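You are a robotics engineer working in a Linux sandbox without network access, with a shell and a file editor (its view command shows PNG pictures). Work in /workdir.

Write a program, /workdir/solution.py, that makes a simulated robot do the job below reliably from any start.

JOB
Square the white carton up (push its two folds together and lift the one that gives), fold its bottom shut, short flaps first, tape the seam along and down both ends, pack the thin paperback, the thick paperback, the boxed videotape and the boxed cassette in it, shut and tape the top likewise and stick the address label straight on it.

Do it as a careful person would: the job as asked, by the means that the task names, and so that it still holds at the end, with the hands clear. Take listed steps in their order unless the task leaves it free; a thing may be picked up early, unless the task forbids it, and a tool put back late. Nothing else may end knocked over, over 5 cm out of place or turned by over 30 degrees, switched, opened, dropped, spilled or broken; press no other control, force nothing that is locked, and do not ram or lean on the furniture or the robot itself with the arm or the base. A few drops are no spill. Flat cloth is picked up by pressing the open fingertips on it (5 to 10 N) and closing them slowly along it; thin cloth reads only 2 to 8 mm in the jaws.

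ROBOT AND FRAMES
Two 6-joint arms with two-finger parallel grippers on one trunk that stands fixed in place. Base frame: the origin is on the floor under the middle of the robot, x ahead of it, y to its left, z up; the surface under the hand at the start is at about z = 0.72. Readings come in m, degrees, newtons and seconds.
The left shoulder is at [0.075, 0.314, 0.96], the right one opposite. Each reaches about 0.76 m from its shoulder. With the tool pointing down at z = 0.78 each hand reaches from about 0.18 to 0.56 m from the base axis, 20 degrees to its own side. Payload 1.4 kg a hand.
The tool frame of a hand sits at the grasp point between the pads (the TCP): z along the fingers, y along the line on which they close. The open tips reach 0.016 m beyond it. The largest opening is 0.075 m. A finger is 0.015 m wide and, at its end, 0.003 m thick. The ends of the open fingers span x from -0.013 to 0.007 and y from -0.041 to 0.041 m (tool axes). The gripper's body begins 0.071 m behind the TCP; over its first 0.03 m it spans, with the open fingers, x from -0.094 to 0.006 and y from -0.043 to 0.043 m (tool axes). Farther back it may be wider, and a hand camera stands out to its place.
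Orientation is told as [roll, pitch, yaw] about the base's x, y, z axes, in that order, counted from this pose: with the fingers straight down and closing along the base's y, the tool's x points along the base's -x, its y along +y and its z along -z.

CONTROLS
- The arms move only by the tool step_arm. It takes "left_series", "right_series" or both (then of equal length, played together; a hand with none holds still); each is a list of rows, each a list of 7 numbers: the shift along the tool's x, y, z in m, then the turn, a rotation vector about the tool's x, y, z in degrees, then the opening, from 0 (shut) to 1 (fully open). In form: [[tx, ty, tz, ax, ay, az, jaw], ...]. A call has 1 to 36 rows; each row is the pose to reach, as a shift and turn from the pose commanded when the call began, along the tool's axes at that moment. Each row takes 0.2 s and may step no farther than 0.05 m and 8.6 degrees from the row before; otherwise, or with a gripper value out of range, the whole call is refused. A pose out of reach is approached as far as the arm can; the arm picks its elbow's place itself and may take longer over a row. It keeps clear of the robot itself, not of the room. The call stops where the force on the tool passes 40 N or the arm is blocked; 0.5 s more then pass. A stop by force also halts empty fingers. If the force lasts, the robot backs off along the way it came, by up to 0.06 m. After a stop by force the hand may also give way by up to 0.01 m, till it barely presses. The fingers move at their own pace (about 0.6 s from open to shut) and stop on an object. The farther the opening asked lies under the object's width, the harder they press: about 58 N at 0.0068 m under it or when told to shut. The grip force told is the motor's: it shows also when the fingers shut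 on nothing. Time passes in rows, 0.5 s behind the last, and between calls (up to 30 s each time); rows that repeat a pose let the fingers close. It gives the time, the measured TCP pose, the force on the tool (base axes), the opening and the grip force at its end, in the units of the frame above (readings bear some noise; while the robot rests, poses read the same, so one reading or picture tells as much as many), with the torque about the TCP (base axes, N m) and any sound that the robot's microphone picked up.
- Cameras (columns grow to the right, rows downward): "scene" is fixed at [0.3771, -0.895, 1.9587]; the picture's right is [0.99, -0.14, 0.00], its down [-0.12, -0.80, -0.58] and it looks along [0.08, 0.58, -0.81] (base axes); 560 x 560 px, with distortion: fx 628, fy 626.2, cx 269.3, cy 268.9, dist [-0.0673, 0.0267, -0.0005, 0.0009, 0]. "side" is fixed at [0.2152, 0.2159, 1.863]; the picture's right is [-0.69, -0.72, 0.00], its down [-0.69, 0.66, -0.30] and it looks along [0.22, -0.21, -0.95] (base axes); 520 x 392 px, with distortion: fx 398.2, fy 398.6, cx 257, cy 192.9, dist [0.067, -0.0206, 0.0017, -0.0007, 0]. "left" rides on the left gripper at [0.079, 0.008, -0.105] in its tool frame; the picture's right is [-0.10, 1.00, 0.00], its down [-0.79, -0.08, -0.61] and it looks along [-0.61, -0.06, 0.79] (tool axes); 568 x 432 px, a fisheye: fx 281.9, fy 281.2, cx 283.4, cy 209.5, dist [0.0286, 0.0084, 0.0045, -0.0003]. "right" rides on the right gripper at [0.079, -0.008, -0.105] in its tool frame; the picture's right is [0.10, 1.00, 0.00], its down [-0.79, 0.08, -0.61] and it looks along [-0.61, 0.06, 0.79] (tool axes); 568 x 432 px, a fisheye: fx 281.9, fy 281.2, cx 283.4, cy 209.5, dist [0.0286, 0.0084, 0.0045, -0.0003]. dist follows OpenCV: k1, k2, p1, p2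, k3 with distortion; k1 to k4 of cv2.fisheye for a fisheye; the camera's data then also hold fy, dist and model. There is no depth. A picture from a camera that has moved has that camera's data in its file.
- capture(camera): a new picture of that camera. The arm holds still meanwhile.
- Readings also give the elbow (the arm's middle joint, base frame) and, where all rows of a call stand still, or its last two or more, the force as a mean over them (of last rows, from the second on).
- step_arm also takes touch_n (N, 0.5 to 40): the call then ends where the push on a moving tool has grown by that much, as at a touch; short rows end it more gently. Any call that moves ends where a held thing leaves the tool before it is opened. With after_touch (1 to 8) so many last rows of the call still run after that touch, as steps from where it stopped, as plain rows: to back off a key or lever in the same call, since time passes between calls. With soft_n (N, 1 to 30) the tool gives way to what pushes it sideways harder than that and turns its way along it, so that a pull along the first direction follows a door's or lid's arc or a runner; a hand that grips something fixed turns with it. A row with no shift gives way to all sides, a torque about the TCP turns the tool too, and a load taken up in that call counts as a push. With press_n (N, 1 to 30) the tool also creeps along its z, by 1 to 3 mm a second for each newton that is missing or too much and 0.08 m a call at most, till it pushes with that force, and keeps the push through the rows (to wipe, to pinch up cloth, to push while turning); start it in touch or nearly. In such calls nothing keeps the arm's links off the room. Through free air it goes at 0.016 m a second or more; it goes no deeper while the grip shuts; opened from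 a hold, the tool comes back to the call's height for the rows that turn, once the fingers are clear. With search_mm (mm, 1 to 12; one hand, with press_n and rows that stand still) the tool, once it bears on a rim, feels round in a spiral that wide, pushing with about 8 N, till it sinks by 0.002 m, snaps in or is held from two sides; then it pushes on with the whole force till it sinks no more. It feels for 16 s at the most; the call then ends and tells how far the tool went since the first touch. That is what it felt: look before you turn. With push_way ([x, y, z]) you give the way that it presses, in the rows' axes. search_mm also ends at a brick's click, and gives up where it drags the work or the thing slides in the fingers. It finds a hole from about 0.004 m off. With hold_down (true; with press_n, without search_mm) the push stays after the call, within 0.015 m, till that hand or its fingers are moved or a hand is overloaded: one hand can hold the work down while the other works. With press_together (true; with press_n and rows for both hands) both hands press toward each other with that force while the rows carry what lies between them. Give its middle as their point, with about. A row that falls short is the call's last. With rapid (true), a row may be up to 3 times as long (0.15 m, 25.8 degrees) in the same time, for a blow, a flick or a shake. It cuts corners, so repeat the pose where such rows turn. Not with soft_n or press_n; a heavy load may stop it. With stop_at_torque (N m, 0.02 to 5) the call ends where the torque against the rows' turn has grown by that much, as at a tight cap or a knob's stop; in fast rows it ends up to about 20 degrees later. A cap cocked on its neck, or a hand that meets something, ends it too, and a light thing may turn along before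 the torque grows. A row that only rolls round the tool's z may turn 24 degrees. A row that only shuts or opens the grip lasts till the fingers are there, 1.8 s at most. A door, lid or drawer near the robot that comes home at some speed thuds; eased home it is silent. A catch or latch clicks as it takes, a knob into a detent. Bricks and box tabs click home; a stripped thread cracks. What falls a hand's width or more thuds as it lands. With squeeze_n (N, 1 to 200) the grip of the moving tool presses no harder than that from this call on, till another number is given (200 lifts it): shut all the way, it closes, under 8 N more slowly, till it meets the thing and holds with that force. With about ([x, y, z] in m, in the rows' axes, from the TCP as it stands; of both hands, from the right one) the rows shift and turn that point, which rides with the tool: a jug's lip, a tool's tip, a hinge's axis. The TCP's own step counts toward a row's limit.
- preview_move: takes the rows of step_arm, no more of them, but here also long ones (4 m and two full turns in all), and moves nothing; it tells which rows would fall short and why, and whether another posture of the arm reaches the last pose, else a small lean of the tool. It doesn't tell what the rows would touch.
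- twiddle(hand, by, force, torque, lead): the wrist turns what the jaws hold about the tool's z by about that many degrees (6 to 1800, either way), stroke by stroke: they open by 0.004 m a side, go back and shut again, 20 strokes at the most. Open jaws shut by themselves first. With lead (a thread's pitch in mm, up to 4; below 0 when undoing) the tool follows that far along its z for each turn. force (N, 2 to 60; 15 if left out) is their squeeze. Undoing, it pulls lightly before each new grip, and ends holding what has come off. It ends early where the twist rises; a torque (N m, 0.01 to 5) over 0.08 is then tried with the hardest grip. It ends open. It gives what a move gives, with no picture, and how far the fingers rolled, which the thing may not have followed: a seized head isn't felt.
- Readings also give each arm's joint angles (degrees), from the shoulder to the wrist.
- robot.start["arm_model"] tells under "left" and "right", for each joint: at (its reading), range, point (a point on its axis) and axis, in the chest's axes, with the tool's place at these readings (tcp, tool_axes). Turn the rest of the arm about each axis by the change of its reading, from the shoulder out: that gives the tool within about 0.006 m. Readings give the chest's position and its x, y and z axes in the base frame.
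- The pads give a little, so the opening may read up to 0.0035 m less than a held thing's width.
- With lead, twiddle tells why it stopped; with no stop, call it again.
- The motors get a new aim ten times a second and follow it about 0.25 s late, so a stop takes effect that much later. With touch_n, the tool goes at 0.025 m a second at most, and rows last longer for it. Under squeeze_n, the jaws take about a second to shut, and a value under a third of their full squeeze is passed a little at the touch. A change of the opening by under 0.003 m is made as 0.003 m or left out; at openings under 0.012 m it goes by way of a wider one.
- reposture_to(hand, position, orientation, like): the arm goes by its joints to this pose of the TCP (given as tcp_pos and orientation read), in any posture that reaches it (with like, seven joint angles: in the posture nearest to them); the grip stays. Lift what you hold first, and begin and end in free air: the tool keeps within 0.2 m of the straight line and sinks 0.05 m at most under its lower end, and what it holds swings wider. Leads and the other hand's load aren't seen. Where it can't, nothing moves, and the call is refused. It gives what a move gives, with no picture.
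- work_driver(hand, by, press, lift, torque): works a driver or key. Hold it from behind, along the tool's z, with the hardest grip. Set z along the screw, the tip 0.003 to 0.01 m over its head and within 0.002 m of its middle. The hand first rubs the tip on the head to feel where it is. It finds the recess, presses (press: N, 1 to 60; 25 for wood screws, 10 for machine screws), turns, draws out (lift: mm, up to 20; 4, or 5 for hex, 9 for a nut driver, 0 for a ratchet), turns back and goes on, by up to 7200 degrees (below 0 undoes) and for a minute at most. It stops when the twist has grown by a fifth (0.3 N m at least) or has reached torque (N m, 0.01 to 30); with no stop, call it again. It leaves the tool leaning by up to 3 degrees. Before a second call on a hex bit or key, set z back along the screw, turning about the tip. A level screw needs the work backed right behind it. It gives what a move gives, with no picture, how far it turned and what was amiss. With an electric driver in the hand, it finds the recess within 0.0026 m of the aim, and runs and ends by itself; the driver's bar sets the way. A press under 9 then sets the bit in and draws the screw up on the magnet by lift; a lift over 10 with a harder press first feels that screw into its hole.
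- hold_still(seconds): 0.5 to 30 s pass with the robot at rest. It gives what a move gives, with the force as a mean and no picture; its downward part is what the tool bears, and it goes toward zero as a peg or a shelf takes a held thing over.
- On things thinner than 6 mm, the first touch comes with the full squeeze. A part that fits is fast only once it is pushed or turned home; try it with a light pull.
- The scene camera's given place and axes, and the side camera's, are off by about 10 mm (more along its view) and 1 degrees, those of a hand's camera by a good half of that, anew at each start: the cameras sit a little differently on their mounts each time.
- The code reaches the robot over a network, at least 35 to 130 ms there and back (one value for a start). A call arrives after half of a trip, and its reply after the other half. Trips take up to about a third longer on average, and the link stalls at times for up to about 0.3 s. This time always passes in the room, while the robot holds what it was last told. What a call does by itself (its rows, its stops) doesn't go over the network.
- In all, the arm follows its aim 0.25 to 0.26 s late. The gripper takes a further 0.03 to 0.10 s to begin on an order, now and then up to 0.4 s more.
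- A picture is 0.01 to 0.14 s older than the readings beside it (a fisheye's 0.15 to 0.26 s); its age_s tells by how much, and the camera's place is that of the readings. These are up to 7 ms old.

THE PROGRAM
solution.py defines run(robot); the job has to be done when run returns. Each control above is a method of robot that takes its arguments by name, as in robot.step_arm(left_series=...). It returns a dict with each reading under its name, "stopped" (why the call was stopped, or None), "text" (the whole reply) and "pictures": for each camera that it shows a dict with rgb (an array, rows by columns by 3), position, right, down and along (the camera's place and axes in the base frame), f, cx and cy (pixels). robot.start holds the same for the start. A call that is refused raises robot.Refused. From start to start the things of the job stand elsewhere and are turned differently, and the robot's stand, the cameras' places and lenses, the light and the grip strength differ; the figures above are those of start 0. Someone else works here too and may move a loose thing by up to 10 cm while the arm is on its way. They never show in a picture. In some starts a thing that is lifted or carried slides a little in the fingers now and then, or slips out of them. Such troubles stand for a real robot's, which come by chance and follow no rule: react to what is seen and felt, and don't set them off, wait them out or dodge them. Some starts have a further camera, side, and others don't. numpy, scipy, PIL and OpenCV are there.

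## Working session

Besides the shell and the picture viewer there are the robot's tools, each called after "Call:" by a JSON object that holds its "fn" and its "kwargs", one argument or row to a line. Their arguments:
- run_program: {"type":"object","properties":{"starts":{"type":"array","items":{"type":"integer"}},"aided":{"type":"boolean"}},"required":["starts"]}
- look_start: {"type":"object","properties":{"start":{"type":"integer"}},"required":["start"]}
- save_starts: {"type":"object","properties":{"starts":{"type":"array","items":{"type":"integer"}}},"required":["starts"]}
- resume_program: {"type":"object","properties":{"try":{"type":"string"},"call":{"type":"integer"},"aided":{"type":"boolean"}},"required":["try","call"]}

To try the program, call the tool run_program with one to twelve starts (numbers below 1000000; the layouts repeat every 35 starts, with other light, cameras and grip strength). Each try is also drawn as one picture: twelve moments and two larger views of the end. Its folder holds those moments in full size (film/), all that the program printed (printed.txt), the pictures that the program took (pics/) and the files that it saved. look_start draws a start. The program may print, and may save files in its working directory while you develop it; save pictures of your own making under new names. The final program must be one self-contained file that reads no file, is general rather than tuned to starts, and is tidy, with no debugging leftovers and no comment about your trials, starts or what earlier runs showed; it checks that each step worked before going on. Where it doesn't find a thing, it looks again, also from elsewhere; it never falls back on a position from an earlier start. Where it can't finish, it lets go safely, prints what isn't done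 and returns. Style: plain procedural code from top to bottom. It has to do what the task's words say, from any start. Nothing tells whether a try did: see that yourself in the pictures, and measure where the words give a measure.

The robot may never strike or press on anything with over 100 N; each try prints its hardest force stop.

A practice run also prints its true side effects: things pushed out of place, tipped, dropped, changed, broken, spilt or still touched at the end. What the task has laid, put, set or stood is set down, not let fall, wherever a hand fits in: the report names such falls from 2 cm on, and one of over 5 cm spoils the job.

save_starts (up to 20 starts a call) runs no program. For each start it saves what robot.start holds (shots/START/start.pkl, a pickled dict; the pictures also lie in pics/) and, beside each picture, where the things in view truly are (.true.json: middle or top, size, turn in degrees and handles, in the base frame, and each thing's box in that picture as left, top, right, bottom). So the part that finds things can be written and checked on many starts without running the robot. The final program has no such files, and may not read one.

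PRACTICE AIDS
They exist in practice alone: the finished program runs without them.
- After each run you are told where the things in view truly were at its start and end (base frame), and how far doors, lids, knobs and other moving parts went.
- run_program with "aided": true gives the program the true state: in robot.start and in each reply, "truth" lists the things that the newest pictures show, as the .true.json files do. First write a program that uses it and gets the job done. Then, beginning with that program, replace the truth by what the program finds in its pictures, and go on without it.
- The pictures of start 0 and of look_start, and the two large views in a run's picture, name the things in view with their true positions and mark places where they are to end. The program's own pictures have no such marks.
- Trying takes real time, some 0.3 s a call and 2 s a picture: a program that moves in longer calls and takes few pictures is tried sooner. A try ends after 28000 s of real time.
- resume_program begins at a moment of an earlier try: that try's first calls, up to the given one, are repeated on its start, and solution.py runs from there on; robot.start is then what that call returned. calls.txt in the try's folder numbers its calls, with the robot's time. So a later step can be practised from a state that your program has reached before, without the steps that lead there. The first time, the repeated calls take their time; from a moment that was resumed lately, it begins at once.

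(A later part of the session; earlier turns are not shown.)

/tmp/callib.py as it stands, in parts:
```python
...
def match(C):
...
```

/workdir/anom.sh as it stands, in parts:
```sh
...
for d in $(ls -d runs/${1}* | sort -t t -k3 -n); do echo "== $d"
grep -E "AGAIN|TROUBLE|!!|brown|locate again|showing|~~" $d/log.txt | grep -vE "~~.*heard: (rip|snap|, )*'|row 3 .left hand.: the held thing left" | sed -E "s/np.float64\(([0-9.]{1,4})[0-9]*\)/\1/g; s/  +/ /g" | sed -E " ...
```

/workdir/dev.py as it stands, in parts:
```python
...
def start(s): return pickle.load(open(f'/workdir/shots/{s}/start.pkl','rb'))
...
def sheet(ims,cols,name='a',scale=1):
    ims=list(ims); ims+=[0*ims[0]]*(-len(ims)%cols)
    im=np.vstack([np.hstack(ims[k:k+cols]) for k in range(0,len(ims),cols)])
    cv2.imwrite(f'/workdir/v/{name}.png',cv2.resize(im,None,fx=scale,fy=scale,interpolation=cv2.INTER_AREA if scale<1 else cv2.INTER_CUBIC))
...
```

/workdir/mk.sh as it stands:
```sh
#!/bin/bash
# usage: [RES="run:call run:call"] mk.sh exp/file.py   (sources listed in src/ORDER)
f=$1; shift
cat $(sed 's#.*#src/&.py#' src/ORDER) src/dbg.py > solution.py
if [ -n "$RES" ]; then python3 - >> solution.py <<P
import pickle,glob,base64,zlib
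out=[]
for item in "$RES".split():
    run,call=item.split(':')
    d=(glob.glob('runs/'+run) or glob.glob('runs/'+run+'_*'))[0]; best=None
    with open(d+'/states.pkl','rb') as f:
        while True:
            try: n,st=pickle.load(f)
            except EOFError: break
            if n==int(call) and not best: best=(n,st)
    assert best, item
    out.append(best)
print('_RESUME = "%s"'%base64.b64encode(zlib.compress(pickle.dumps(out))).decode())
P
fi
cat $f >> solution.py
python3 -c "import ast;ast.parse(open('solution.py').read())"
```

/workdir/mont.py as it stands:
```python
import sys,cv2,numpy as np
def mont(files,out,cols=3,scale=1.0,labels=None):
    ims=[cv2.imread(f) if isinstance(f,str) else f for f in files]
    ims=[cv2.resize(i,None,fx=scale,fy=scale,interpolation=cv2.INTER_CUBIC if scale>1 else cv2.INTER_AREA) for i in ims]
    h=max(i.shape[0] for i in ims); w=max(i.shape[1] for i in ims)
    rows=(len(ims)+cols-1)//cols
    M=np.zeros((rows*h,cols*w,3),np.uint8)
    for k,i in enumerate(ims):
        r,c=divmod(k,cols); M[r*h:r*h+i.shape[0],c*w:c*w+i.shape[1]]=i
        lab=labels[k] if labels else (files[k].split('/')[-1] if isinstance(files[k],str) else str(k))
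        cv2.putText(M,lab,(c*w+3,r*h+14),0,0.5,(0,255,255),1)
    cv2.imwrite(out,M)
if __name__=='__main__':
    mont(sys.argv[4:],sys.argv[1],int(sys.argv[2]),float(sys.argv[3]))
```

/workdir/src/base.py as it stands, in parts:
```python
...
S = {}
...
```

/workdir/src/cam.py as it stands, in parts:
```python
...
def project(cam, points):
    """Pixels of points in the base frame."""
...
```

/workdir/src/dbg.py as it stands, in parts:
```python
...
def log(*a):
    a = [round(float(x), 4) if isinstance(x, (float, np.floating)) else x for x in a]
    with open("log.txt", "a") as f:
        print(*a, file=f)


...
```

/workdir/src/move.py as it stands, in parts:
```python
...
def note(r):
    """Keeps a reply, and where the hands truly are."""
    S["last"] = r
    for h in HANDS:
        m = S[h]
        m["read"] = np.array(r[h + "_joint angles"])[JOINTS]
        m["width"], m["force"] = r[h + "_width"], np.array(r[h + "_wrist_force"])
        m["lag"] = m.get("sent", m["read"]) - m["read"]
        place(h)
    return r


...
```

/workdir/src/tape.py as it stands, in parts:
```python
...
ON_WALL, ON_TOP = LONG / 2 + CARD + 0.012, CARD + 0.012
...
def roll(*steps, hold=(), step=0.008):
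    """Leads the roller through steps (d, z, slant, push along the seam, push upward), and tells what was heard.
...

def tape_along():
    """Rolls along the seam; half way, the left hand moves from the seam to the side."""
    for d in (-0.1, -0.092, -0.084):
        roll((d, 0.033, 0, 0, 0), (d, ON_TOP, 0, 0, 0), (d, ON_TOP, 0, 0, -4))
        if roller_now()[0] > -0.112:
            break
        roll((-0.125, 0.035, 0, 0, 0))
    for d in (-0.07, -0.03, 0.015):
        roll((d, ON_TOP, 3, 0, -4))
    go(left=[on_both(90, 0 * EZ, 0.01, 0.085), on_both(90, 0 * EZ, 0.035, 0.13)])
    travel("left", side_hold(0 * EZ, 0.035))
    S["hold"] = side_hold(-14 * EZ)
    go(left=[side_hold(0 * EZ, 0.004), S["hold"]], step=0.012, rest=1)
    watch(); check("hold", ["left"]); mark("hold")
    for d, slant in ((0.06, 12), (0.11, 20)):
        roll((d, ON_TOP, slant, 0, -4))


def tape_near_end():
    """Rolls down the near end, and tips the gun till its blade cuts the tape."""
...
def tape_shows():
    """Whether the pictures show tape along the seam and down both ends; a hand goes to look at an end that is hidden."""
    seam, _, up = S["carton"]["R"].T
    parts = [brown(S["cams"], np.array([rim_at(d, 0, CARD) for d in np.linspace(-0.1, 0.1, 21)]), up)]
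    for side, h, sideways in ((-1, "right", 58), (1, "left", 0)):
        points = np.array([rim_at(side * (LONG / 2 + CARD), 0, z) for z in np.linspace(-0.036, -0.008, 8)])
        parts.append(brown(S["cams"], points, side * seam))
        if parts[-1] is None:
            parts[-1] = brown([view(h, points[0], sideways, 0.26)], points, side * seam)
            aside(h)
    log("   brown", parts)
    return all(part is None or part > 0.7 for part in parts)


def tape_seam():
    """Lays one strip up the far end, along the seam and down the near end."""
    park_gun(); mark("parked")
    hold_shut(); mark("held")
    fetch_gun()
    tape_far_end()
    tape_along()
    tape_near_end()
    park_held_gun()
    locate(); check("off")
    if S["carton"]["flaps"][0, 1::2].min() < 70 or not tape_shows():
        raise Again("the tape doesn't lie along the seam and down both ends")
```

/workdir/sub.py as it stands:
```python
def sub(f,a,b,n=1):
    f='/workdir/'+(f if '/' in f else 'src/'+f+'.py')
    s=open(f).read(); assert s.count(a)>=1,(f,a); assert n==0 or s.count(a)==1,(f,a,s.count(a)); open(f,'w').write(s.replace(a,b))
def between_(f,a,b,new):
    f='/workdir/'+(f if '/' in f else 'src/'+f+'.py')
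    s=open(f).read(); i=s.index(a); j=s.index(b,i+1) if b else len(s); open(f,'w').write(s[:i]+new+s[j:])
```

```bash
cd /workdir; rm -f v/a.png; python3 - <<'E'
exec(open('dev.py').read())
import pickle,glob
ims=[]
for run,n in (('110_start81',699),('110_start83',341),('106_start68',308)):
    fs=[f for f in sorted(glob.glob(f'runs/{run}/look_*.pkl')) if n-4<int(f.split('look_')[1][:4])<=n]
    for f in fs:
        if 'left' in f: continue
        d=pickle.load(open(f,'rb')); cam=d['cam']
        im=cv2.imdecode(cam['rgb'],1)
        c=d['truth']['white carton']['centre']
        if 'side' in f: continue
        uv=project(cam,np.array([c]))[0] if 'project' in globals() else None
        u,v=int(uv[0]),int(uv[1]); r=90 if 'scene' in f else 150
        sub=np.pad(im,((r,r),(r,r),(0,0)))[v:v+2*r,u:u+2*r]
        ims.append(cv2.resize(sub,(420,420),interpolation=cv2.INTER_CUBIC)[...,::-1].copy())
    print(run,[f.split('look_')[1] for f in fs])
ims=[i[...,::-1].copy() for i in ims]
sheet([i[...,::-1].copy() for i in ims],3 if len(ims)%3==0 else 2)
E
sed -n 284,326p runs/110_start81/log.txt | grep -v "see gun" | cut -c1-170
```

```text
110_start81 ['0696_scene.pkl', '0697_side.pkl', '0698_left.pkl', '0699_right.pkl']
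110_start83 ['0338_scene.pkl', '0339_side.pkl', '0340_left.pkl', '0341_right.pkl']
106_start68 ['0305_scene.pkl', '0306_side.pkl', '0307_left.pkl', '0308_right.pkl']
   R 639 [-126.    3.  -58.    3.    0.] is [-113.    8.   11.] [-112.    6.   15.] beta -62 trim [-1. -7. -5.] carton [-0. -1. -0.] -49.0
   R 642 [-102.   33.    0.    0.    0.] is [-101.  -10.   26.] [-100.  -11.   29.] beta 0 trim [-2. -0.  0.] carton [-0. -1. -0.] -49.0
   R 645 [-100.   16.    0.    0.   -4.] is [-98.   8.  12.] [-94.   4.  15.] beta -1 trim [-3. -6.  0.] carton [-0. -1. -0.] -49.0
   ~~ call 646 ['heard: rip']
   R 648 [-70.  16.   3.   0.  -4.] is [-74.  -1.  12.] [-70.  -3.  15.] beta 2 trim [-0. -5.  0.] carton [-0. -1. -0.] -49.0
   R 651 [-30.  16.   3.   0.  -4.] is [-34.  -1.  12.] [-29.  -3.  14.] beta 3 trim [ 2. -4.  0.] carton [-0. -1. -0.] -49.0
   R 654 [15. 16.  3.  0. -4.] is [12. -3. 12.] [15. -5. 14.] beta 3 trim [ 4. -3.  0.] carton [-0. -1. -0.] -49.0
   ~~ call 655 ['heard: snap, rip']
   [hold] t=937.1 n=659 at [461. -32. 785.] az 132.5 sh 90 fl [90. 93. 90. 85.] seen 0.98 | err [ 1.  1. -0.] 0.8 tilt 90 | b90 f90 l90 l90 r90
        l tip [ 84. -63.   6.] err [-9.  9. 38.] rerr [ 5.  7. -4.] F [ 2. -0. 17.] w 0.0
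#### mark hold call 659 t 937.1
   ~~ call 660 ['heard: rip']
   R 662 [60. 16. 12.  0. -4.] is [65. -0. 13.] [67. -4. 13.] beta 11 trim [ 0. -2.  0.] carton [-1. -1.  0.] -49.0
   ~~ call 663 ['heard: rip']
   R 665 [110.  16.  20.   0.  -4.] is [115.   7.   4.] [122.   4.   6.] beta 18 trim [-3. -7.  0.] carton [-1. -1.  0.] -49.0
   R 668 [140. -14.  56.   0.   0.] is [135.  -6. -13.] [136.  -7. -12.] beta 56 trim [ 0. -3. -0.] carton [-1. -1.  0.] -49.0
   ~~ call 669 ['heard: rip']
   R 671 [126. -14.  56.  -4.   0.] is [123.   1. -18.] [128.  -2. -17.] beta 56 trim [ 0. -4.  3.] carton [-1. -1.  0.] -49.0
   ~~ call 672 ['heard: rip']
   R 674 [126. -35.  56.  -4.   0.] is [122.  -3. -28.] [128.  -6. -27.] beta 56 trim [ 0. -2. -3.] carton [-1. -1.  0.] -49.0
   ~~ call 675 ['heard: rip']
   R 677 [126. -55.  56.  -4.   0.] is [124.  -7. -52.] [128.  -6. -52.] beta 56 trim [ 0.  3. -5.] carton [-1. -1.  0.] -49.0
   ~~ call 678 ['heard: snap']
   R 680 [126. -55.  28.  -3.   0.] is [128.  -3. -50.] [135.  -5. -49.] beta 27 trim [ 0.  5. -8.] carton [-1. -1.  0.] -49.0
   R 683 [145. -55.  28.   0.   0.] is [139.   6. -61.] [147.   3. -62.] beta 27 trim [ 4.  0. -4.] carton [-1. -1.  0.] -49.0
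   R 686 [-40.  80.   0.   0.   0.] is [-41.   3.  78.] [-33.  -3.  85.] beta 0 trim [ 5. -1. -3.] carton [-1. -1.  0.] -49.0
```

View /workdir/v/a.png

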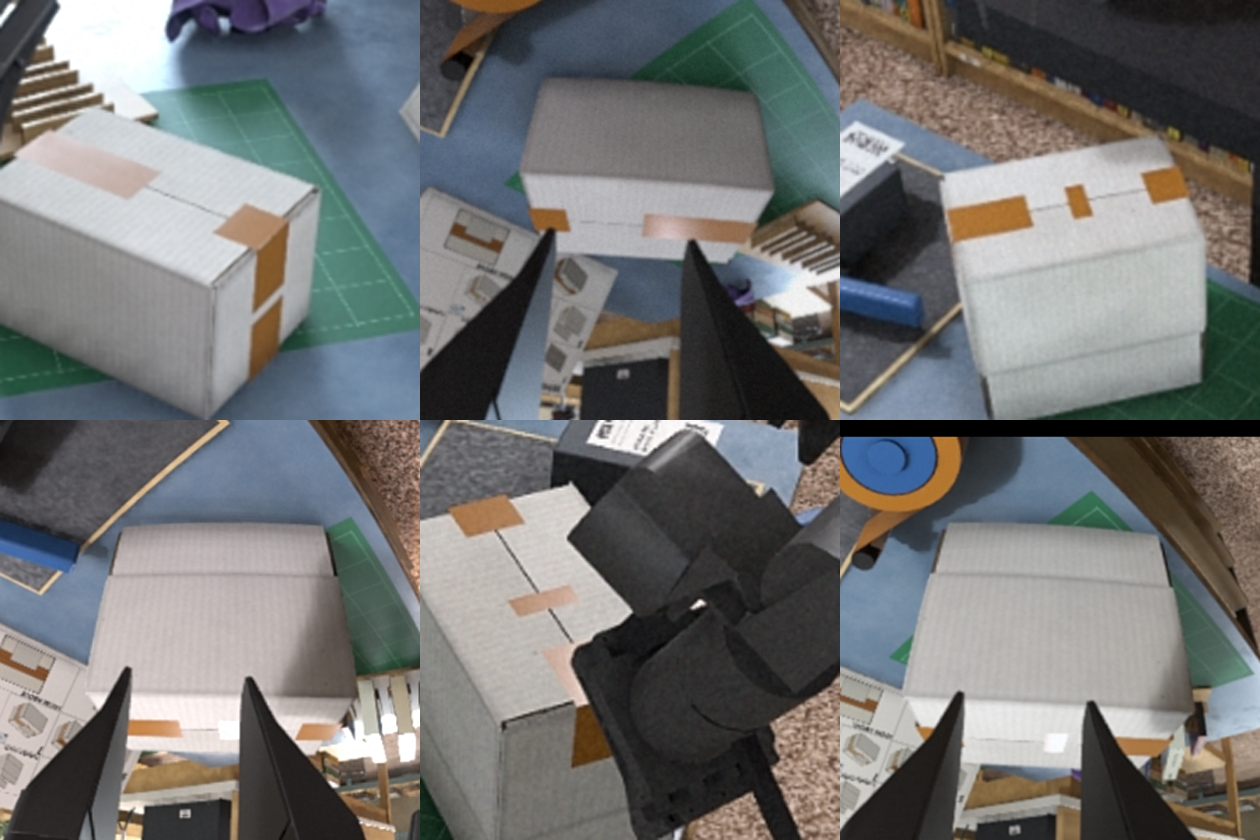

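```bash
cd /workdir; cat > exp/along.py <<'E'
import glob,re,sys
import numpy as np
for run in sorted(sum([glob.glob(f'runs/{p}_*') for p in sys.argv[1:]],[])):
    L=open(run+'/log.txt').read().split('\n')
    out=[];heard=''
    for l in L:
        if '~~' in l: heard+=''.join(w[0] for w in re.findall('rip|snap',l))
        m=re.match(r'\s+R \d+ \[(.*?)\] is \[(.*?)\] \[(.*?)\] beta (\S+) trim \[(.*?)\]',l)
        if m:
            a,b,c=[np.array(m[i].split(),float) for i in (1,2,3)]; tr=np.array(m[5].split(),float)
            if a[1]==16 and a[0]<100: out.append(f"{heard or '_':2s}{b[2]:3.0f}/{c[2]:2.0f},{c[1]:3.0f} t{tr[2]:+.0f}")
            heard=''
        if 'brown' in l:
            v=re.findall(r'\(([\d.]+)\)|None',l)
            print(run[5:].replace('_start',':'),' | '.join(out),v[0][:4]); out=[]
E
python3 exp/along.py 110 106 | cut -c1-150; grep -n "def report" -A14 src/dbg.py; sed -n 1,60p src/gun.py
```

```text
106:66 _  16/20,  3 t-3 | r  16/20,  0 t-3 | r  15/19,  2 t-3 | r  16/19,  4 t-3 | rr 14/17,  3 t-3 1.0
106:66 _  15/19,  6 t-5 | r  16/19,  0 t-5 | r  16/19,  4 t-5 | rr 16/18,  3 t-5 | rr 13/17,  7 t-5 1.0
106:67 r  14/13, -3 t-3 | r  15/14, -5 t-3 | r  17/15, -5 t-3 | r  16/15, -4 t-3 | rr 16/15, -2 t-3 1.0
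106:67 _  18/15, -2 t-3 | r  17/15, -2 t-3 | r  16/16, -5 t-3 | r  16/15, -2 t-3 | rr 15/14, -1 t-3 1.0
106:68 _  16/17,  0 t-2 | r  15/17, -2 t-2 | _  15/16, -1 t-2 | _  13/16,  0 t-2 | sr 12/14, -0 t-2 0.47
106:68 r  16/18, -1 t-2 | r  15/17, -6 t-2 | rr 14/16, -2 t-2 | _  14/15, -0 t-2 | rr 10/14, -2 t-2 1.0
106:68 _  14/16, -1 t-2 | r  15/16, -4 t-2 | rr 14/16, -2 t-2 | r  14/15, -3 t-2 | r  13/15, -2 t-2 1.0
106:69 _  16/17,  1 t-2 | r  18/17, -2 t-2 | rr 18/17, -1 t-2 | r  16/17,  3 t-2 | rr 16/16,  4 t-2 1.0
106:69 _  14/16,  0 t-3 | r  14/15, -0 t-3 | r  14/14,  1 t-3 | rr 15/14,  1 t-3 | r  14/14,  3 t-3 1.0
106:70 _  18/18,  2 t-4 | r  18/17,  2 t-4 | r  18/18,  4 t-4 | rr 18/18,  1 t-4 | rr 17/16,  4 t-4 1.0
106:70 _  15/17, -2 t-3 | r  15/16, -2 t-3 | r  15/16, -2 t-3 | r  15/16,  1 t-3 | rr 13/15,  2 t-3 1.0
106:71 _  14/16,  1 t-5 | r  15/15, -2 t-5 | rr 16/15, -1 t-5 | r  15/16, -2 t-5 | rr 16/15, -0 t-5 1.0
106:71 _   4/ 5,  2 t-8 | _  11/11, -5 t-8 | _   2/ 4,  1 t-8 | _  -6/-4,  8 t-8 | _  -6/-5,  4 t-4 0.66
106:72 _  14/20,  9 t-3 | r  14/19,  5 t-3 | r  14/19,  8 t-3 | r  15/20,  8 t-3 | rr 14/20,  4 t-3 1.0
106:72 _  14/19,  8 t-1 | r  14/19,  4 t-1 | r  13/19,  6 t-1 | r  15/19,  8 t-1 | rr 15/18,  7 t-1 1.0
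106:73 r  16/17, -0 t-3 | r  16/17, -0 t-3 | r  14/16,  0 t-3 | r  15/15,  2 t-3 | rr 14/14,  5 t-3 1.0
106:73 _  12/13,  4 t-3 | r  13/13, -2 t-3 | rr 11/12, -1 t-3 | r  11/12, -0 t-3 | rr 12/12, -2 t-3 1.0
106:74 r  16/18, -2 t-3 | r  16/17, -1 t-3 | r  17/17,  0 t-3 | r  16/17,  0 t-3 | rr 16/16, -0 t-3 1.0
106:74 r  12/12,  4 t-4 | r  11/12, -0 t-4 | r  12/12, -3 t-4 | rr 11/12, -2 t-4 | rr 12/12, -0 t-4 1.0
106:75 _  17/20,  7 t-3 | r  17/19,  3 t-3 | r  18/20,  1 t-3 | rr 18/19,  3 t-3 | rr 18/18,  4 t-3 1.0
106:75 r  18/20,  4 t-1 | r  16/19,  4 t-1 | r  17/18,  3 t-1 | r  17/18,  4 t-1 | rr 15/17,  8 t-1 1.0
106:76 _  16/19, -2 t-4 | r  17/18, -4 t-4 | rr 15/17, -2 t-4 | r  14/17, -4 t-4 | rr 14/16,  1 t-4 1.0
106:76 r  12/15, -2 t-4 | r  12/14, -5 t-4 | r  12/14, -3 t-4 | r  11/14, -6 t-4 | rr  9/13, -3 t-4 1.0
110:77 _  12/14,  2 t-3 | r  10/15,  2 t-3 | r  10/15, -0 t-3 | rr 12/15, -3 t-3 | r  12/15,  0 t-3 1.0
110:77 r  14/17, -2 t-3 | r  14/17, -2 t-3 | r  14/16,  2 t-3 | r  13/16,  2 t-3 | rr 12/15,  2 t-3 1.0
110:78 r  13/19,  1 t-5 | r  15/18, -4 t-5 | r  14/17, -1 t-5 | r  13/17,  2 t-5 | rr 12/15,  1 t-5 1.0
110:78 _  11/17,  1 t-4 | r  11/16, -2 t-4 | rr 11/16,  0 t-4 | r  11/16, -2 t-4 | r  11/15,  3 t-4 1.0
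110:79 r  12/17,  3 t-4 | r  14/17,  0 t-4 | r  14/17, -2 t-4 | rr 16/18,  1 t-4 | rr 15/18,  1 t-4 1.0
110:79 r  11/15,  4 t-5 | r  12/15, -4 t-5 | r  11/15, -1 t-5 | r  12/15,  1 t-5 | rr 13/15,  4 t-5 1.0
110:80 r  18/20,  6 t-1 | r  17/20, -1 t-1 | r  19/20, -2 t-1 | r  17/20, -0 t-1 | rr 17/18,  2 t-1 1.0
110:80 r  14/17,  5 t-4 | r  14/17, -2 t-4 | r  15/16,  1 t-4 | rr 13/16,  1 t-4 | rr 13/15,  3 t-4 1.0
110:81 _  15/17, -0 t-4 | r  15/17, -0 t-4 | r  15/17, -1 t-4 | r  15/16, -3 t-4 | rr 14/16,  2 t-4 1.0
110:81 _  12/15,  4 t+0 | r  12/15, -3 t+0 | _  12/14, -3 t+0 | _  12/14, -5 t+0 | srr 13/13, -4 t+0 0.61
110:81 r  13/16,  2 t-2 | r  13/15, -1 t-2 | r  12/15, -5 t-2 | rr 13/14, -3 t-2 | rr 12/14, -5 t-2 1.0
110:82 _  15/17,  2 t-2 | r  16/17, -1 t-2 | rr 16/17, -1 t-2 | r  15/17,  0 t-2 | rr 16/17,  2 t-2 1.0
110:82 r  14/16,  2 t-3 | r  14/16, -1 t-3 | r  14/16,  0 t-3 | _  15/15, -0 t-3 | rrr 14/15,  0 t-3 1.0
110:83 r  15/14,  2 t-0 | r  13/14,  0 t-0 | r  14/13,  0 t-0 | _  14/13,  0 t-0 | sr 12/11,  3 t-0 0.57
110:83 r  16/16,  1 t-4 | r  17/15,  1 t-4 | r  17/14,  2 t-4 | rr 15/14,  2 t-4 | rr 14/13,  3 t-4 1.0
110:83 _  15/13,  5 t-4 | r  14/13,  0 t-4 | r  13/12, -1 t-4 | r  13/12, -1 t-4 | rr 12/11,  2 t-4 1.0
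110:84 r  15/20,  1 t-3 | r  17/20, -0 t-3 | rr 15/19,  3 t-3 | r  15/18,  4 t-3 | rr 13/17,  3 t-3 1.0
110:84 _  14/18,  5 t-3 | r  14/18,  2 t-3 | r  14/18,  5 t-3 | r  13/17,  6 t-3 | rr 14/16,  5 t-3 1.0
110:85 r  19/21,  7 t-4 | r  18/21,  9 t-4 | rr 19/20, 11 t-4 | r  17/19, 12 t-4 | rr 16/18,  9 t-4 1.0
110:85 r  18/21,  5 t-3 | r  18/21,  5 t-3 | r  18/20, 11 t-3 | r  18/20, 11 t-3 | rr 17/19, 10 t-3 1.0
110:86 _  15/16, -2 t-5 | r  16/15, -3 t-5 | rr 16/16, -3 t-5 | r  16/16, -1 t-5 | rr 18/16, -1 t-5 1.0
110:86 r  13/14,  2 t-6 | r  14/14, -6 t-6 | r  15/14, -4 t-6 | rr 15/14, -1 t-6 | rr 14/14, -1 t-6 1.0
110:87 r  14/17,  5 t-3 | r  14/16,  4 t-3 | r  14/17,  3 t-3 | r  14/18,  4 t-3 | rr 15/17,  6 t-3 1.0
110:87 _  13/16, 16 t+2 | r  13/16,  5 t+2 | r  13/16,  9 t+2 | r  13/16, 10 t+2 | r  13/16,  9 t+2 1.0
110:88 r  13/17,  2 t-2 | r  14/17, -0 t-2 | r  14/16, -1 t-2 | rr 16/17, -1 t-2 | rr 16/17,  2 t-2 1.0
110:88 r  13/16,  4 t-3 | r  13/16, -3 t-3 | r  13/15, -1 t-3 | r  14/15,  1 t-3 | r  12/14,  1 t-3 1.0
175:def report(step):
176-    if S["robot"].start.get("truth") or truth():
177-        snap("side" if "side" in S else "scene")
178-    g = S["grip"]; a = roller_now(); R = S["carton"]["R"]
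179-    if "blue tape gun" in truth():
180-        S["grip"] = true_grip()
181-    b = roller_now(); X = (S["right"]["R"] @ S["grip"][1].T)[:, 0]; S["grip"] = g
182-    t = truth().get("white carton"); err = ""
183-    if t and t["fresh"]:
184-        c = S["carton"]; w = mine(t["centre"]); mid, _, o = wall(c, 1 if (w - c["at"]) @ R[:, 1] > 0 else 3)
185-        err = np.round(1000 * (w - mid - o * CARD / 2) @ R), t["yaw"]
186-    log("   R", S["robot"].n, np.round(vec(*step) * (1000, 1000, 1, 1, 1)), "is", np.round(1000 * a), np.round(1000 * b), "beta", round(heading((-X[2], -X @ R[:, 0]))), "trim", np.round(S["trim"] * 1000), "carton", *err)
187-
188-
189-def ti(tag, names=ITEMS, rel=False):


# ---------------------------------------------------------------- handling the tape gun

ROLL, ROLLER = vec(0.13, 0.027, 0.0235), vec(0.234, -0.033, 0.002)
GUN_BALLS = np.vstack([line((-0.05, 0, 0), (0.05, 0, 0), 6, 0.014), line((0.16, -0.02, 0), (0.228, -0.022, 0), 4, 0.025)]
                      + [[0.129 + 0.025 * cosd(a), 0.027 + 0.025 * sind(a), 0, 0.029] for a in range(0, 360, 45)])


def gun_grip(x, slope, side):
    """A hand's pose in the gun's frame; side is -1 where the hand's camera is over the tape roll."""
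    return vec(x, 0, -0.004), axes((cosd(slope), 0, -sind(slope)), y=side * EY)


PLAIN_GRIP, TAPING_GRIP = gun_grip(0.018, 90, 1), gun_grip(0.04, 88, -1)


def over_gun(spot, grip, lift=0.0, jaw=0.0):
    R = rot(EZ, spot[1])
    return spot[0] + R @ grip[0] + (HANDLE - TABLE + lift) * EZ, R @ grip[1], jaw


def gun_balls(spot, lift=0.0):
    return np.c_[GUN_BALLS[:, :3] @ rot(EZ, spot[1]).T + spot[0] + (HANDLE - TABLE + lift) * EZ, GUN_BALLS[:, 3]]


def parking():
    """A place on the board where the gun lies turned so far that the hand can also take it the other way round."""
    board, things = S["board"], obstacles("table", "gun", "board")

    def spot(x):
        return beside(board, x[0], x[1]), board[1] + x[2]

    def merit(x):
        rests = vec((0.1, 0.02), (0.15, 0.02)) @ rot(EZ, x[2])[:2, :2].T + x[:2]
        ways = [over_gun(spot(x), grip, lift, 0.6) for grip in (PLAIN_GRIP, TAPING_GRIP) for lift in (0, 0.06)]
        return min(gap(gun_balls(spot(x)), things), ease("right", ways, "table", "gun", "board"), (vec(0.165, 0.13) - np.abs(rests)).min(),
                   0.02 if x[2] > 0 else 0.015)
    starts = [(x, y, yaw) for x, y in ((-0.19, -0.03), (-0.19, 0.0), (-0.17, 0.02)) for yaw in (35, 50, 65, 80)]
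    starts += [(x, y, yaw) for x, y in ((0, 0.1), (0.04, 0.1), (-0.04, 0.12)) for yaw in (-50, -65, -80)]
    x, room = search(merit, starts, (0.015, 0.015, 6), 200)
    log("   parking", x, room)
    return spot(x)


def gun_load(at, R):
    return np.c_[(GUN_BALLS[:, :3] - at) @ R, GUN_BALLS[:, 3]]


def hold_gun(at, R):
    """Notes the hand's pose in the frame of the gun that it holds."""
    S["grip"] = at, R
    S["right"].update(load=[gun_load(at, R)], weight=(4.5, (vec(0.11, 0.01, 0) - at) @ R))


def see_gun():
    """Notes how far the gun has slid and tipped in the fingers, by the edges of its tape roll in the hand's camera."""
    cam, hand, (at, R) = unmasked(look("right")), S["right"], S["grip"]
    warm = np.clip(cv2.GaussianBlur(paint(cam, "warm"), (0, 0), 1.5), 0, 0.7)
    rings = ROLL + vec(0.0392, 0.0368, 0.0548, 0.0572)[:, None, None] * np.array([(cosd(a), sind(a), 0) for a in range(100, 261, 4)])
```

```bash
cd /workdir; python3 - <<'E'
exec(open('sub.py').read())
sub('tape','roll((d, 0.033, 0, 0, 0), (d, ON_TOP, 0, 0, 0), (d, ON_TOP, 0, 0, -4))','roll((d, 0.033, 0, 0, 0), (d, ON_TOP, 0, 0, 0), (d, ON_TOP, 0, 0, -5))')
sub('tape','roll((d, ON_TOP, 3, 0, -4))','roll((d, ON_TOP, 3, 0, -6))')
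sub('tape','''    for d, slant in ((0.06, 12), (0.11, 20)):
        roll((d, ON_TOP, slant, 0, -4))''','''    for d, slant, push in ((0.06, 12, 6), (0.11, 20, 4.5)):
        roll((d, ON_TOP, slant, 0, -push))''')
sub('move','''    S["last"] = r
''','''    S["last"], S["heard"] = r, S.get("heard", "") + r["text"].partition("heard:")[2]
''')
sub('tape','''    tape_along()
    tape_near_end()''','''    S["heard"] = ""
    tape_along()
    torn = "snap" in S["heard"]
    tape_near_end()''')
sub('tape','if S["carton"]["flaps"][0, 1::2].min() < 70 or not tape_shows():','if torn or S["carton"]["flaps"][0, 1::2].min() < 70 or not tape_shows():')
sub('tape','part is None or part > 0.7','part is None or part > 0.85')
E
python3 - <<'E'
import pickle
r=pickle.load(open('/workdir/shots/0/start.pkl','rb')); print([k for k in r.keys()], repr(r['text'][:200]) if 'text' in r else None)
E
grep -h "brown" runs/{099,100,106,110}_*/log.txt | sed 's/np.float64//g' | sort | uniq -c
```

```text
['stopped', 'text', 'time', 'left_tcp_pos', 'left_orientation', 'left_wrist_force', 'left_wrist_torque', 'left_width', 'left_grasp_force', 'left_joint angles', 'left_elbow', 'right_tcp_pos', 'right_orientation', 'right_wrist_force', 'right_wrist_torque', 'right_width', 'right_grasp_force', 'right_joint angles', 'right_elbow', 'chest position', 'chest axes', 'pictures', 'arm_model'] 'time: 0.0\nleft_tcp_pos: [0.2253, 0.4968, 1.017]\nleft_orientation: [0.5, 0.1, 0.6]\nleft_wrist_force: [-0.1, 0.2, -0.1]\nleft_wrist_torque: [-0.01, 0.0, 0.04]\nleft_width: 0.0749\nleft_grasp_force: 0.0\nlef'
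      1    brown [(0.47619047619047616), (1.0), (1.0)]
      1    brown [(0.5714285714285714), (1.0), (1.0)]
      1    brown [(0.6190476190476191), (1.0), (1.0)]
      1    brown [(0.6666666666666666), (0.0), (0.0)]
      1    brown [(0.8421052631578947), None, None]
      1    brown [(0.8571428571428571), None, (1.0)]
      1    brown [(1.0), (0.0), (1.0)]
      1    brown [(1.0), (0.0), None]
     72    brown [(1.0), (1.0), (1.0)]
      1    brown [(1.0), (1.0), None]
      8    brown [(1.0), None, (1.0)]
      2    brown [(1.0), None, None]
```

```bash
cd /workdir; grep -n -B1 -E "brown \[np.float64\(0\.8" runs/{099,100}_*/log.txt | cut -c1-170; python3 exp/along.py 099 100 | grep -v "1.0$"
```

```text
runs/099_start15/log.txt-128-   [off] t=488.9 n=324 at [433. -49. 854.] az 131.5 sh 89 fl [82. 91. 90. 91.] seen 0.71 | err [-1. -1. -4.] -0.2 tilt 90 | b90 f90 l90 l89 r
runs/099_start15/log.txt:129:   brown [np.float64(0.8421052631578947), None, None]
--
runs/099_start15/log.txt-315-   [off] t=980.6 n=686 at [459. -27. 782.] az 131.3 sh 90 fl [90. 92. 90. 92.] seen 0.92 | err [-2. -1. -4.] -0.4 tilt 90 | b90 f90 l90 l89 r
runs/099_start15/log.txt:316:   brown [np.float64(0.8571428571428571), None, np.float64(1.0)]
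099:15 r  15/20, -0 t-3 | r  15/20, -4 t-3 | r  16/19,  1 t-3 | r  17/20, -0 t-3 | rr 17/20,  2 t-3 0.84
099:15 r  14/19,  0 t-3 | r  15/19, -4 t-3 | r  14/18, -1 t-3 | r  14/18, -0 t-3 | rr 12/16,  1 t-3 0.85
```

```bash
cd /workdir; rm -f v/a.png; python3 - <<'E'
exec(open('dev.py').read())
import pickle,glob
ims=[]
for run,n in (('099_start15',324),('099_start15',686)):
    fs=[f for f in sorted(glob.glob(f'runs/{run}/look_*.pkl')) if n-4<int(f.split('look_')[1][:4])<=n]
    for f in fs:
        d=pickle.load(open(f,'rb')); cam=d['cam']
        im=cv2.imdecode(cam['rgb'],1)
        c=d['state']['carton']['at']
        uv=project(cam,np.array([c]))[0]
        u,v=int(uv[0]),int(uv[1]); r=110 if 'scene' in f or 'side' in f else 170
        u=np.clip(u,0,im.shape[1]); v=np.clip(v,0,im.shape[0])
        sub=np.pad(im,((r,r),(r,r),(0,0)))[v:v+2*r,u:u+2*r]
        ims.append(cv2.resize(sub,(340,340),interpolation=cv2.INTER_CUBIC)[...,::-1].copy())
    print(run,[f.split('look_')[1] for f in fs])
sheet(ims,len(ims)//2)
E
grep -n "def paint" -A22 src/see.py
```

```text
099_start15 ['0321_scene.pkl', '0322_side.pkl', '0323_left.pkl', '0324_right.pkl']
099_start15 ['0683_scene.pkl', '0684_side.pkl', '0685_left.pkl', '0686_right.pkl']
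5:def paint(cam, kind):
6-    """How pale, light, blue, warm or red the pixels of a picture are."""
7-    if kind not in cam:
8-        r, g, b = np.log(cam["rgb"].astype(np.float32) + 8).transpose(2, 0, 1)
9-        cam.update(pale=np.minimum(r, np.minimum(g, b)), light=(r + g) / 2, blue=b - (r + g) / 2, warm=r - b, red=r - g)
10-    return cam[kind]
11-
12-
13-def from_above(cams, kind, points):
14-    """The pictures laid over each other at a table of points; nearer cameras count more."""
15-    total, weights = 0.0, 1e-9
16-    for cam in cams:
17-        values, seen = sample(cam, paint(cam, kind), project(cam, points))
18-        weight = seen / ((points - cam["at"]) ** 2).sum(2) ** 1.5
19-        total, weights = total + values * weight, weights + weight
20-    return (total / weights).astype(np.float32), np.float32(weights > 1e-6)
21-
22-
23-def oblong(x, y, length, width):
24-    return vec(x, y) + vec([1, 1], [-1, 1], [-1, -1], [1, -1]) * vec(length, width) / 2
25-
26-
27-def disc(x, y, radius):
```

View /workdir/v/a.png

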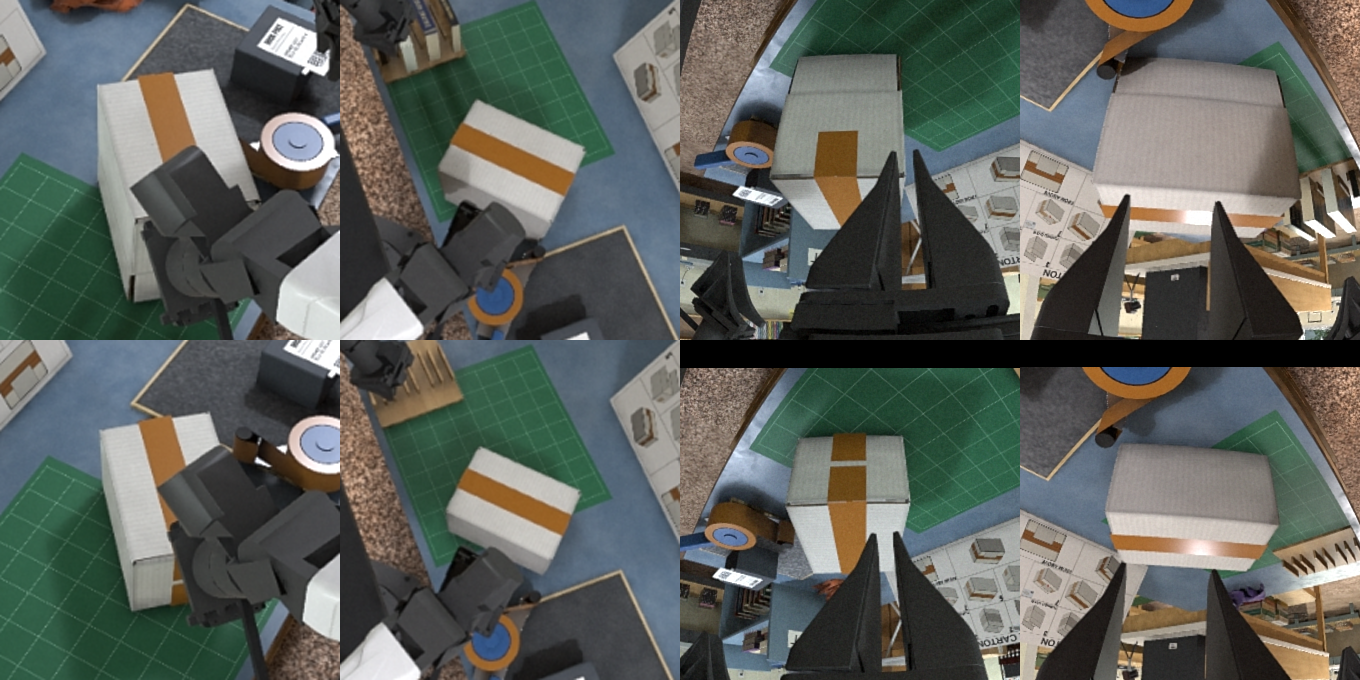

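```bash
cd /workdir; python3 - <<'E'
exec(open('sub.py').read())
sub('tape','part is None or part > 0.85','part is None or part > 0.7')
E
./mk.sh src/main.py
```

```text
(no output)
```

Call:
{"fn": "run_program", "kwargs": {
  "starts": [89,90,91,92,93,94,95,96,97,98,99,100],
  "aided": true
}}

```text
start 89: the program ran to its end; ended at 1139 s after 769 calls; force stops 0; side effects: none; picture: runs/116_start89/film.png
truly, at the start (base frame, m): white carton middle [0.444, -0.055, 0.722], turned -90.0 degrees; thin paperback middle [0.361, 0.287, 0.782], turned 1.0 degrees; white carton inside top [0.387, -0.055, 0.798], turned -90.0 degrees; thick paperback middle [0.417, 0.288, 0.783], turned 1.0 degrees; boxed videotape middle [0.476, 0.288, 0.78], turned 1.0 degrees; boxed cassette middle [0.529, 0.289, 0.763], turned 1.0 degrees; address label middle [0.395, -0.548, 0.803], turned -90.0 degrees; label feeder middle [0.421, -0.548, 0.765], turned -90.0 degrees; blue tape gun middle [0.459, -0.406, 0.757], turned 2.0 degrees; taping board middle [0.46, -0.48, 0.724], turned -90.0 degrees; white carton right bottom flap middle [0.347, -0.24, 0.724], turned to -0.0 degrees (shut 90.0, open 0.0); white carton back bottom flap middle [0.343, -0.205, 0.731], turned to 0.0 degrees (shut 90.0, open 0.0); white carton right wall middle [0.444, -0.24, 0.724], turned to 2.0 degrees (shut 90.0, open 0.0); order rack middle [0.445, 0.288, 0.735], turned 1.0 degrees; white carton back wall middle [0.444, -0.205, 0.731], turned to 178.0 degrees (shut 90.0, open 0.0); white carton right top flap middle [0.542, -0.24, 0.724], turned to -0.0 degrees (shut 90.0, open 0.0)
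truly, at the end (base frame, m): white carton middle [0.504, -0.016, 0.785], turned -91.0 degrees; address label middle [0.407, -0.018, 0.85], turned -1.0 degrees; white carton right top flap middle [0.427, -0.089, 0.844], turned to 89.8 degrees (shut 90.0, open 0.0); white carton left top flap middle [0.428, 0.059, 0.844], turned to 89.8 degrees (shut 90.0, open 0.0); white carton back top flap middle [0.389, -0.015, 0.848], turned to 90.1 degrees (shut 90.0, open 0.0); white carton right wall middle [0.426, -0.127, 0.785], turned to 89.8 degrees (shut 90.0, open 0.0); white carton left wall middle [0.429, 0.097, 0.785], turned to 89.8 degrees (shut 90.0, open 0.0); white carton front top flap middle [0.466, -0.015, 0.848], turned to 90.1 degrees (shut 90.0, open 0.0); white carton back wall middle [0.351, -0.014, 0.785], turned to 90.2 degrees (shut 90.0, open 0.0); order rack middle [0.447, 0.288, 0.735], turned 1.0 degrees; blue tape gun middle [0.457, -0.407, 0.757], turned 2.0 degrees; taping board middle [0.46, -0.48, 0.724], turned -90.0 degrees; label feeder middle [0.421, -0.548, 0.765], turned -90.0 degrees
truly, parts that move: white carton right bottom flap turns from 90 (shut) to 0 (open) degrees: -0 at the start, -0 to 123.7 on the way, 89.7 at the end; white carton back bottom flap turns from 90 (shut) to 0 (open) degrees: 0 at the start, -15.2 to 90.3 on the way, 90 at the end; white carton right wall turns from 90 (shut) to 0 (open) degrees: 2 at the start, 2 to 135.1 on the way, 89.8 at the end; white carton back wall turns from 90 (shut) to 0 (open) degrees: 178 at the start, 45 to 178 on the way, 90.2 at the end; white carton right top flap turns from 90 (shut) to 0 (open) degrees: -0 at the start, -0.6 to 94.1 on the way, 89.8 at the end; white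 carton back top flap turns from 90 (shut) to 0 (open) degrees: 0 at the start, -0.5 to 90.3 on the way, 90.1 at the end; white carton front bottom flap turns from 90 (shut) to 0 (open) degrees: 0 at the start, -1.5 to 90.3 on the way, 90 at the end; white carton left bottom flap turns from 90 (shut) to 0 (open) degrees: 0 at the start, -0.9 to 107.6 on the way, 89.7 at the end
The carton is packed, taped and labelled.

start 90: the program ran to its end; ended at 1063 s after 759 calls; force stops 0; side effects: none; picture: runs/116_start90/film.png
truly, at the start (base frame, m): white carton middle [0.475, 0.025, 0.722], turned -98.0 degrees; thin paperback middle [0.543, 0.394, 0.782], turned -131.0 degrees; white carton inside top [0.419, 0.033, 0.798], turned -98.0 degrees; thick paperback middle [0.506, 0.352, 0.783], turned -131.0 degrees; boxed videotape middle [0.467, 0.307, 0.78], turned -131.0 degrees; boxed cassette middle [0.432, 0.267, 0.763], turned -131.0 degrees; address label middle [0.409, -0.456, 0.803], turned -90.0 degrees; white carton back bottom flap middle [0.354, -0.11, 0.731], turned to 0.0 degrees (shut 90.0, open 0.0); white carton right bottom flap middle [0.353, -0.145, 0.724], turned to -0.0 degrees (shut 90.0, open 0.0); white carton front bottom flap middle [0.375, 0.039, 0.722], turned to 0.0 degrees (shut 90.0, open 0.0); white carton left bottom flap middle [0.384, 0.073, 0.728], turned to 0.0 degrees (shut 90.0, open 0.0); white carton back wall middle [0.454, -0.124, 0.731], turned to 178.0 degrees (shut 90.0, open 0.0); white carton right wall middle [0.449, -0.159, 0.724], turned to 2.0 degrees (shut 90.0, open 0.0); white carton left wall middle [0.48, 0.059, 0.728], turned to 2.0 degrees (shut 90.0, open 0.0); white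 carton back top flap middle [0.554, -0.138, 0.731], turned to 0.0 degrees (shut 90.0, open 0.0); blue tape gun middle [0.472, -0.313, 0.757], turned 2.0 degrees
truly, at the end (base frame, m): white carton middle [0.49, -0.025, 0.785], turned -93.0 degrees; address label middle [0.396, -0.021, 0.85], turned -4.0 degrees; white carton right top flap middle [0.409, -0.095, 0.844], turned to 89.8 degrees (shut 90.0, open 0.0); white carton back top flap middle [0.374, -0.019, 0.848], turned to 90.1 degrees (shut 90.0, open 0.0); white carton left top flap middle [0.417, 0.052, 0.844], turned to 89.8 degrees (shut 90.0, open 0.0); white carton right wall middle [0.407, -0.133, 0.785], turned to 89.8 degrees (shut 90.0, open 0.0); white carton left wall middle [0.419, 0.091, 0.785], turned to 89.8 degrees (shut 90.0, open 0.0); white carton front top flap middle [0.452, -0.023, 0.848], turned to 90.1 degrees (shut 90.0, open 0.0); white carton back wall middle [0.336, -0.017, 0.785], turned to 90.2 degrees (shut 90.0, open 0.0); blue tape gun middle [0.466, -0.314, 0.757], turned 2.0 degrees; order rack middle [0.488, 0.331, 0.735], turned -131.0 degrees; label feeder middle [0.436, -0.455, 0.765], turned -90.0 degrees; taping board middle [0.474, -0.387, 0.724], turned -90.0 degrees
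truly, parts that move: white carton back bottom flap turns from 90 (shut) to 0 (open) degrees: 0 at the start, -21.9 to 90.3 on the way, 90 at the end; white carton right bottom flap turns from 90 (shut) to 0 (open) degrees: -0 at the start, -0.8 to 123.1 on the way, 89.7 at the end; white carton front bottom flap turns from 90 (shut) to 0 (open) degrees: 0 at the start, 0 to 90.3 on the way, 90 at the end; white carton left bottom flap turns from 90 (shut) to 0 (open) degrees: 0 at the start, -0.1 to 107.1 on the way, 89.7 at the end; white carton back wall turns from 90 (shut) to 0 (open) degrees: 178 at the start, 45 to 178 on the way, 90.2 at the end; white carton right wall turns from 90 (shut) to 0 (open) degrees: 2 at the start, 2 to 135.1 on the way, 89.8 at the end; white carton left wall turns from 90 (shut) to 0 (open) degrees: 2 at the start, 2 to 135.1 on the way, 89.8 at the end; white carton back top flap turns from 90 (shut) to 0 (open) degrees: 0 at the start, -0.8 to 90.3 on the way, 90.1 at the end
The carton is packed, taped and labelled.

start 91: the program ran to its end; ended at 1118 s after 763 calls; force stops 0; side effects: none; picture: runs/116_start91/film.png
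truly, at the start (base frame, m): white carton middle [0.485, 0.121, 0.722], turned -118.0 degrees; thin paperback middle [0.35, 0.413, 0.782], turned 18.0 degrees; white carton inside top [0.434, 0.148, 0.798], turned -118.0 degrees; thick paperback middle [0.404, 0.43, 0.783], turned 18.0 degrees; boxed videotape middle [0.46, 0.448, 0.78], turned 18.0 degrees; boxed cassette middle [0.511, 0.464, 0.763], turned 18.0 degrees; address label middle [0.426, -0.406, 0.803], turned -85.0 degrees; white carton back bottom flap middle [0.325, 0.036, 0.731], turned to 0.0 degrees (shut 90.0, open 0.0); white carton right bottom flap middle [0.312, 0.003, 0.724], turned to -0.0 degrees (shut 90.0, open 0.0); white carton back wall middle [0.415, -0.011, 0.731], turned to 178.0 degrees (shut 90.0, open 0.0); white carton front bottom flap middle [0.395, 0.169, 0.722], turned to 0.0 degrees (shut 90.0, open 0.0); white carton back top flap middle [0.504, -0.059, 0.731], turned to 0.0 degrees (shut 90.0, open 0.0); white carton left bottom flap middle [0.415, 0.198, 0.728], turned to 0.0 degrees (shut 90.0, open 0.0); order rack middle [0.43, 0.439, 0.735], turned 18.0 degrees; white carton left wall middle [0.501, 0.152, 0.728], turned to 2.0 degrees (shut 90.0, open 0.0); blue tape gun middle [0.477, -0.259, 0.757], turned 7.0 degrees
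truly, at the end (base frame, m): white carton middle [0.492, -0.044, 0.785], turned -98.0 degrees; address label middle [0.399, -0.031, 0.85], turned -9.0 degrees; white carton right top flap middle [0.406, -0.106, 0.844], turned to 89.9 degrees (shut 90.0, open 0.0); white carton back top flap middle [0.378, -0.028, 0.848], turned to 90.2 degrees (shut 90.0, open 0.0); white carton right wall middle [0.401, -0.144, 0.785], turned to 89.9 degrees (shut 90.0, open 0.0); white carton left top flap middle [0.426, 0.04, 0.844], turned to 89.9 degrees (shut 90.0, open 0.0); white carton front top flap middle [0.454, -0.038, 0.848], turned to 90.1 degrees (shut 90.0, open 0.0); white carton left wall middle [0.431, 0.077, 0.785], turned to 89.9 degrees (shut 90.0, open 0.0); white carton back wall middle [0.34, -0.023, 0.785], turned to 90.1 degrees (shut 90.0, open 0.0); blue tape gun middle [0.474, -0.262, 0.757], turned 6.0 degrees; label feeder middle [0.452, -0.403, 0.765], turned -85.0 degrees; taping board middle [0.485, -0.332, 0.724], turned -85.0 degrees; order rack middle [0.43, 0.439, 0.735], turned 18.0 degrees
truly, parts that move: white carton back bottom flap turns from 90 (shut) to 0 (open) degrees: 0 at the start, -8.3 to 90.3 on the way, 90 at the end; white carton right bottom flap turns from 90 (shut) to 0 (open) degrees: -0 at the start, -0 to 117.4 on the way, 89.7 at the end; white carton back wall turns from 90 (shut) to 0 (open) degrees: 178 at the start, 45 to 178 on the way, 90.1 at the end; white carton front bottom flap turns from 90 (shut) to 0 (open) degrees: 0 at the start, -4.7 to 90.3 on the way, 90.1 at the end; white carton back top flap turns from 90 (shut) to 0 (open) degrees: 0 at the start, -1.2 to 90.3 on the way, 90.2 at the end;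 white carton left bottom flap turns from 90 (shut) to 0 (open) degrees: 0 at the start, 0 to 104.6 on the way, 89.7 at the end; white carton left wall turns from 90 (shut) to 0 (open) degrees: 2 at the start, 2 to 135 on the way, 89.9 at the end; white carton right top flap turns from 90 (shut) to 0 (open) degrees: -0 at the start, -4.4 to 94.1 on the way, 89.9 at the end
The carton is packed, taped and labelled.

start 92: the program ran to its end; ended at 1024 s after 744 calls; force stops 0; side effects: none; picture: runs/116_start92/film.png
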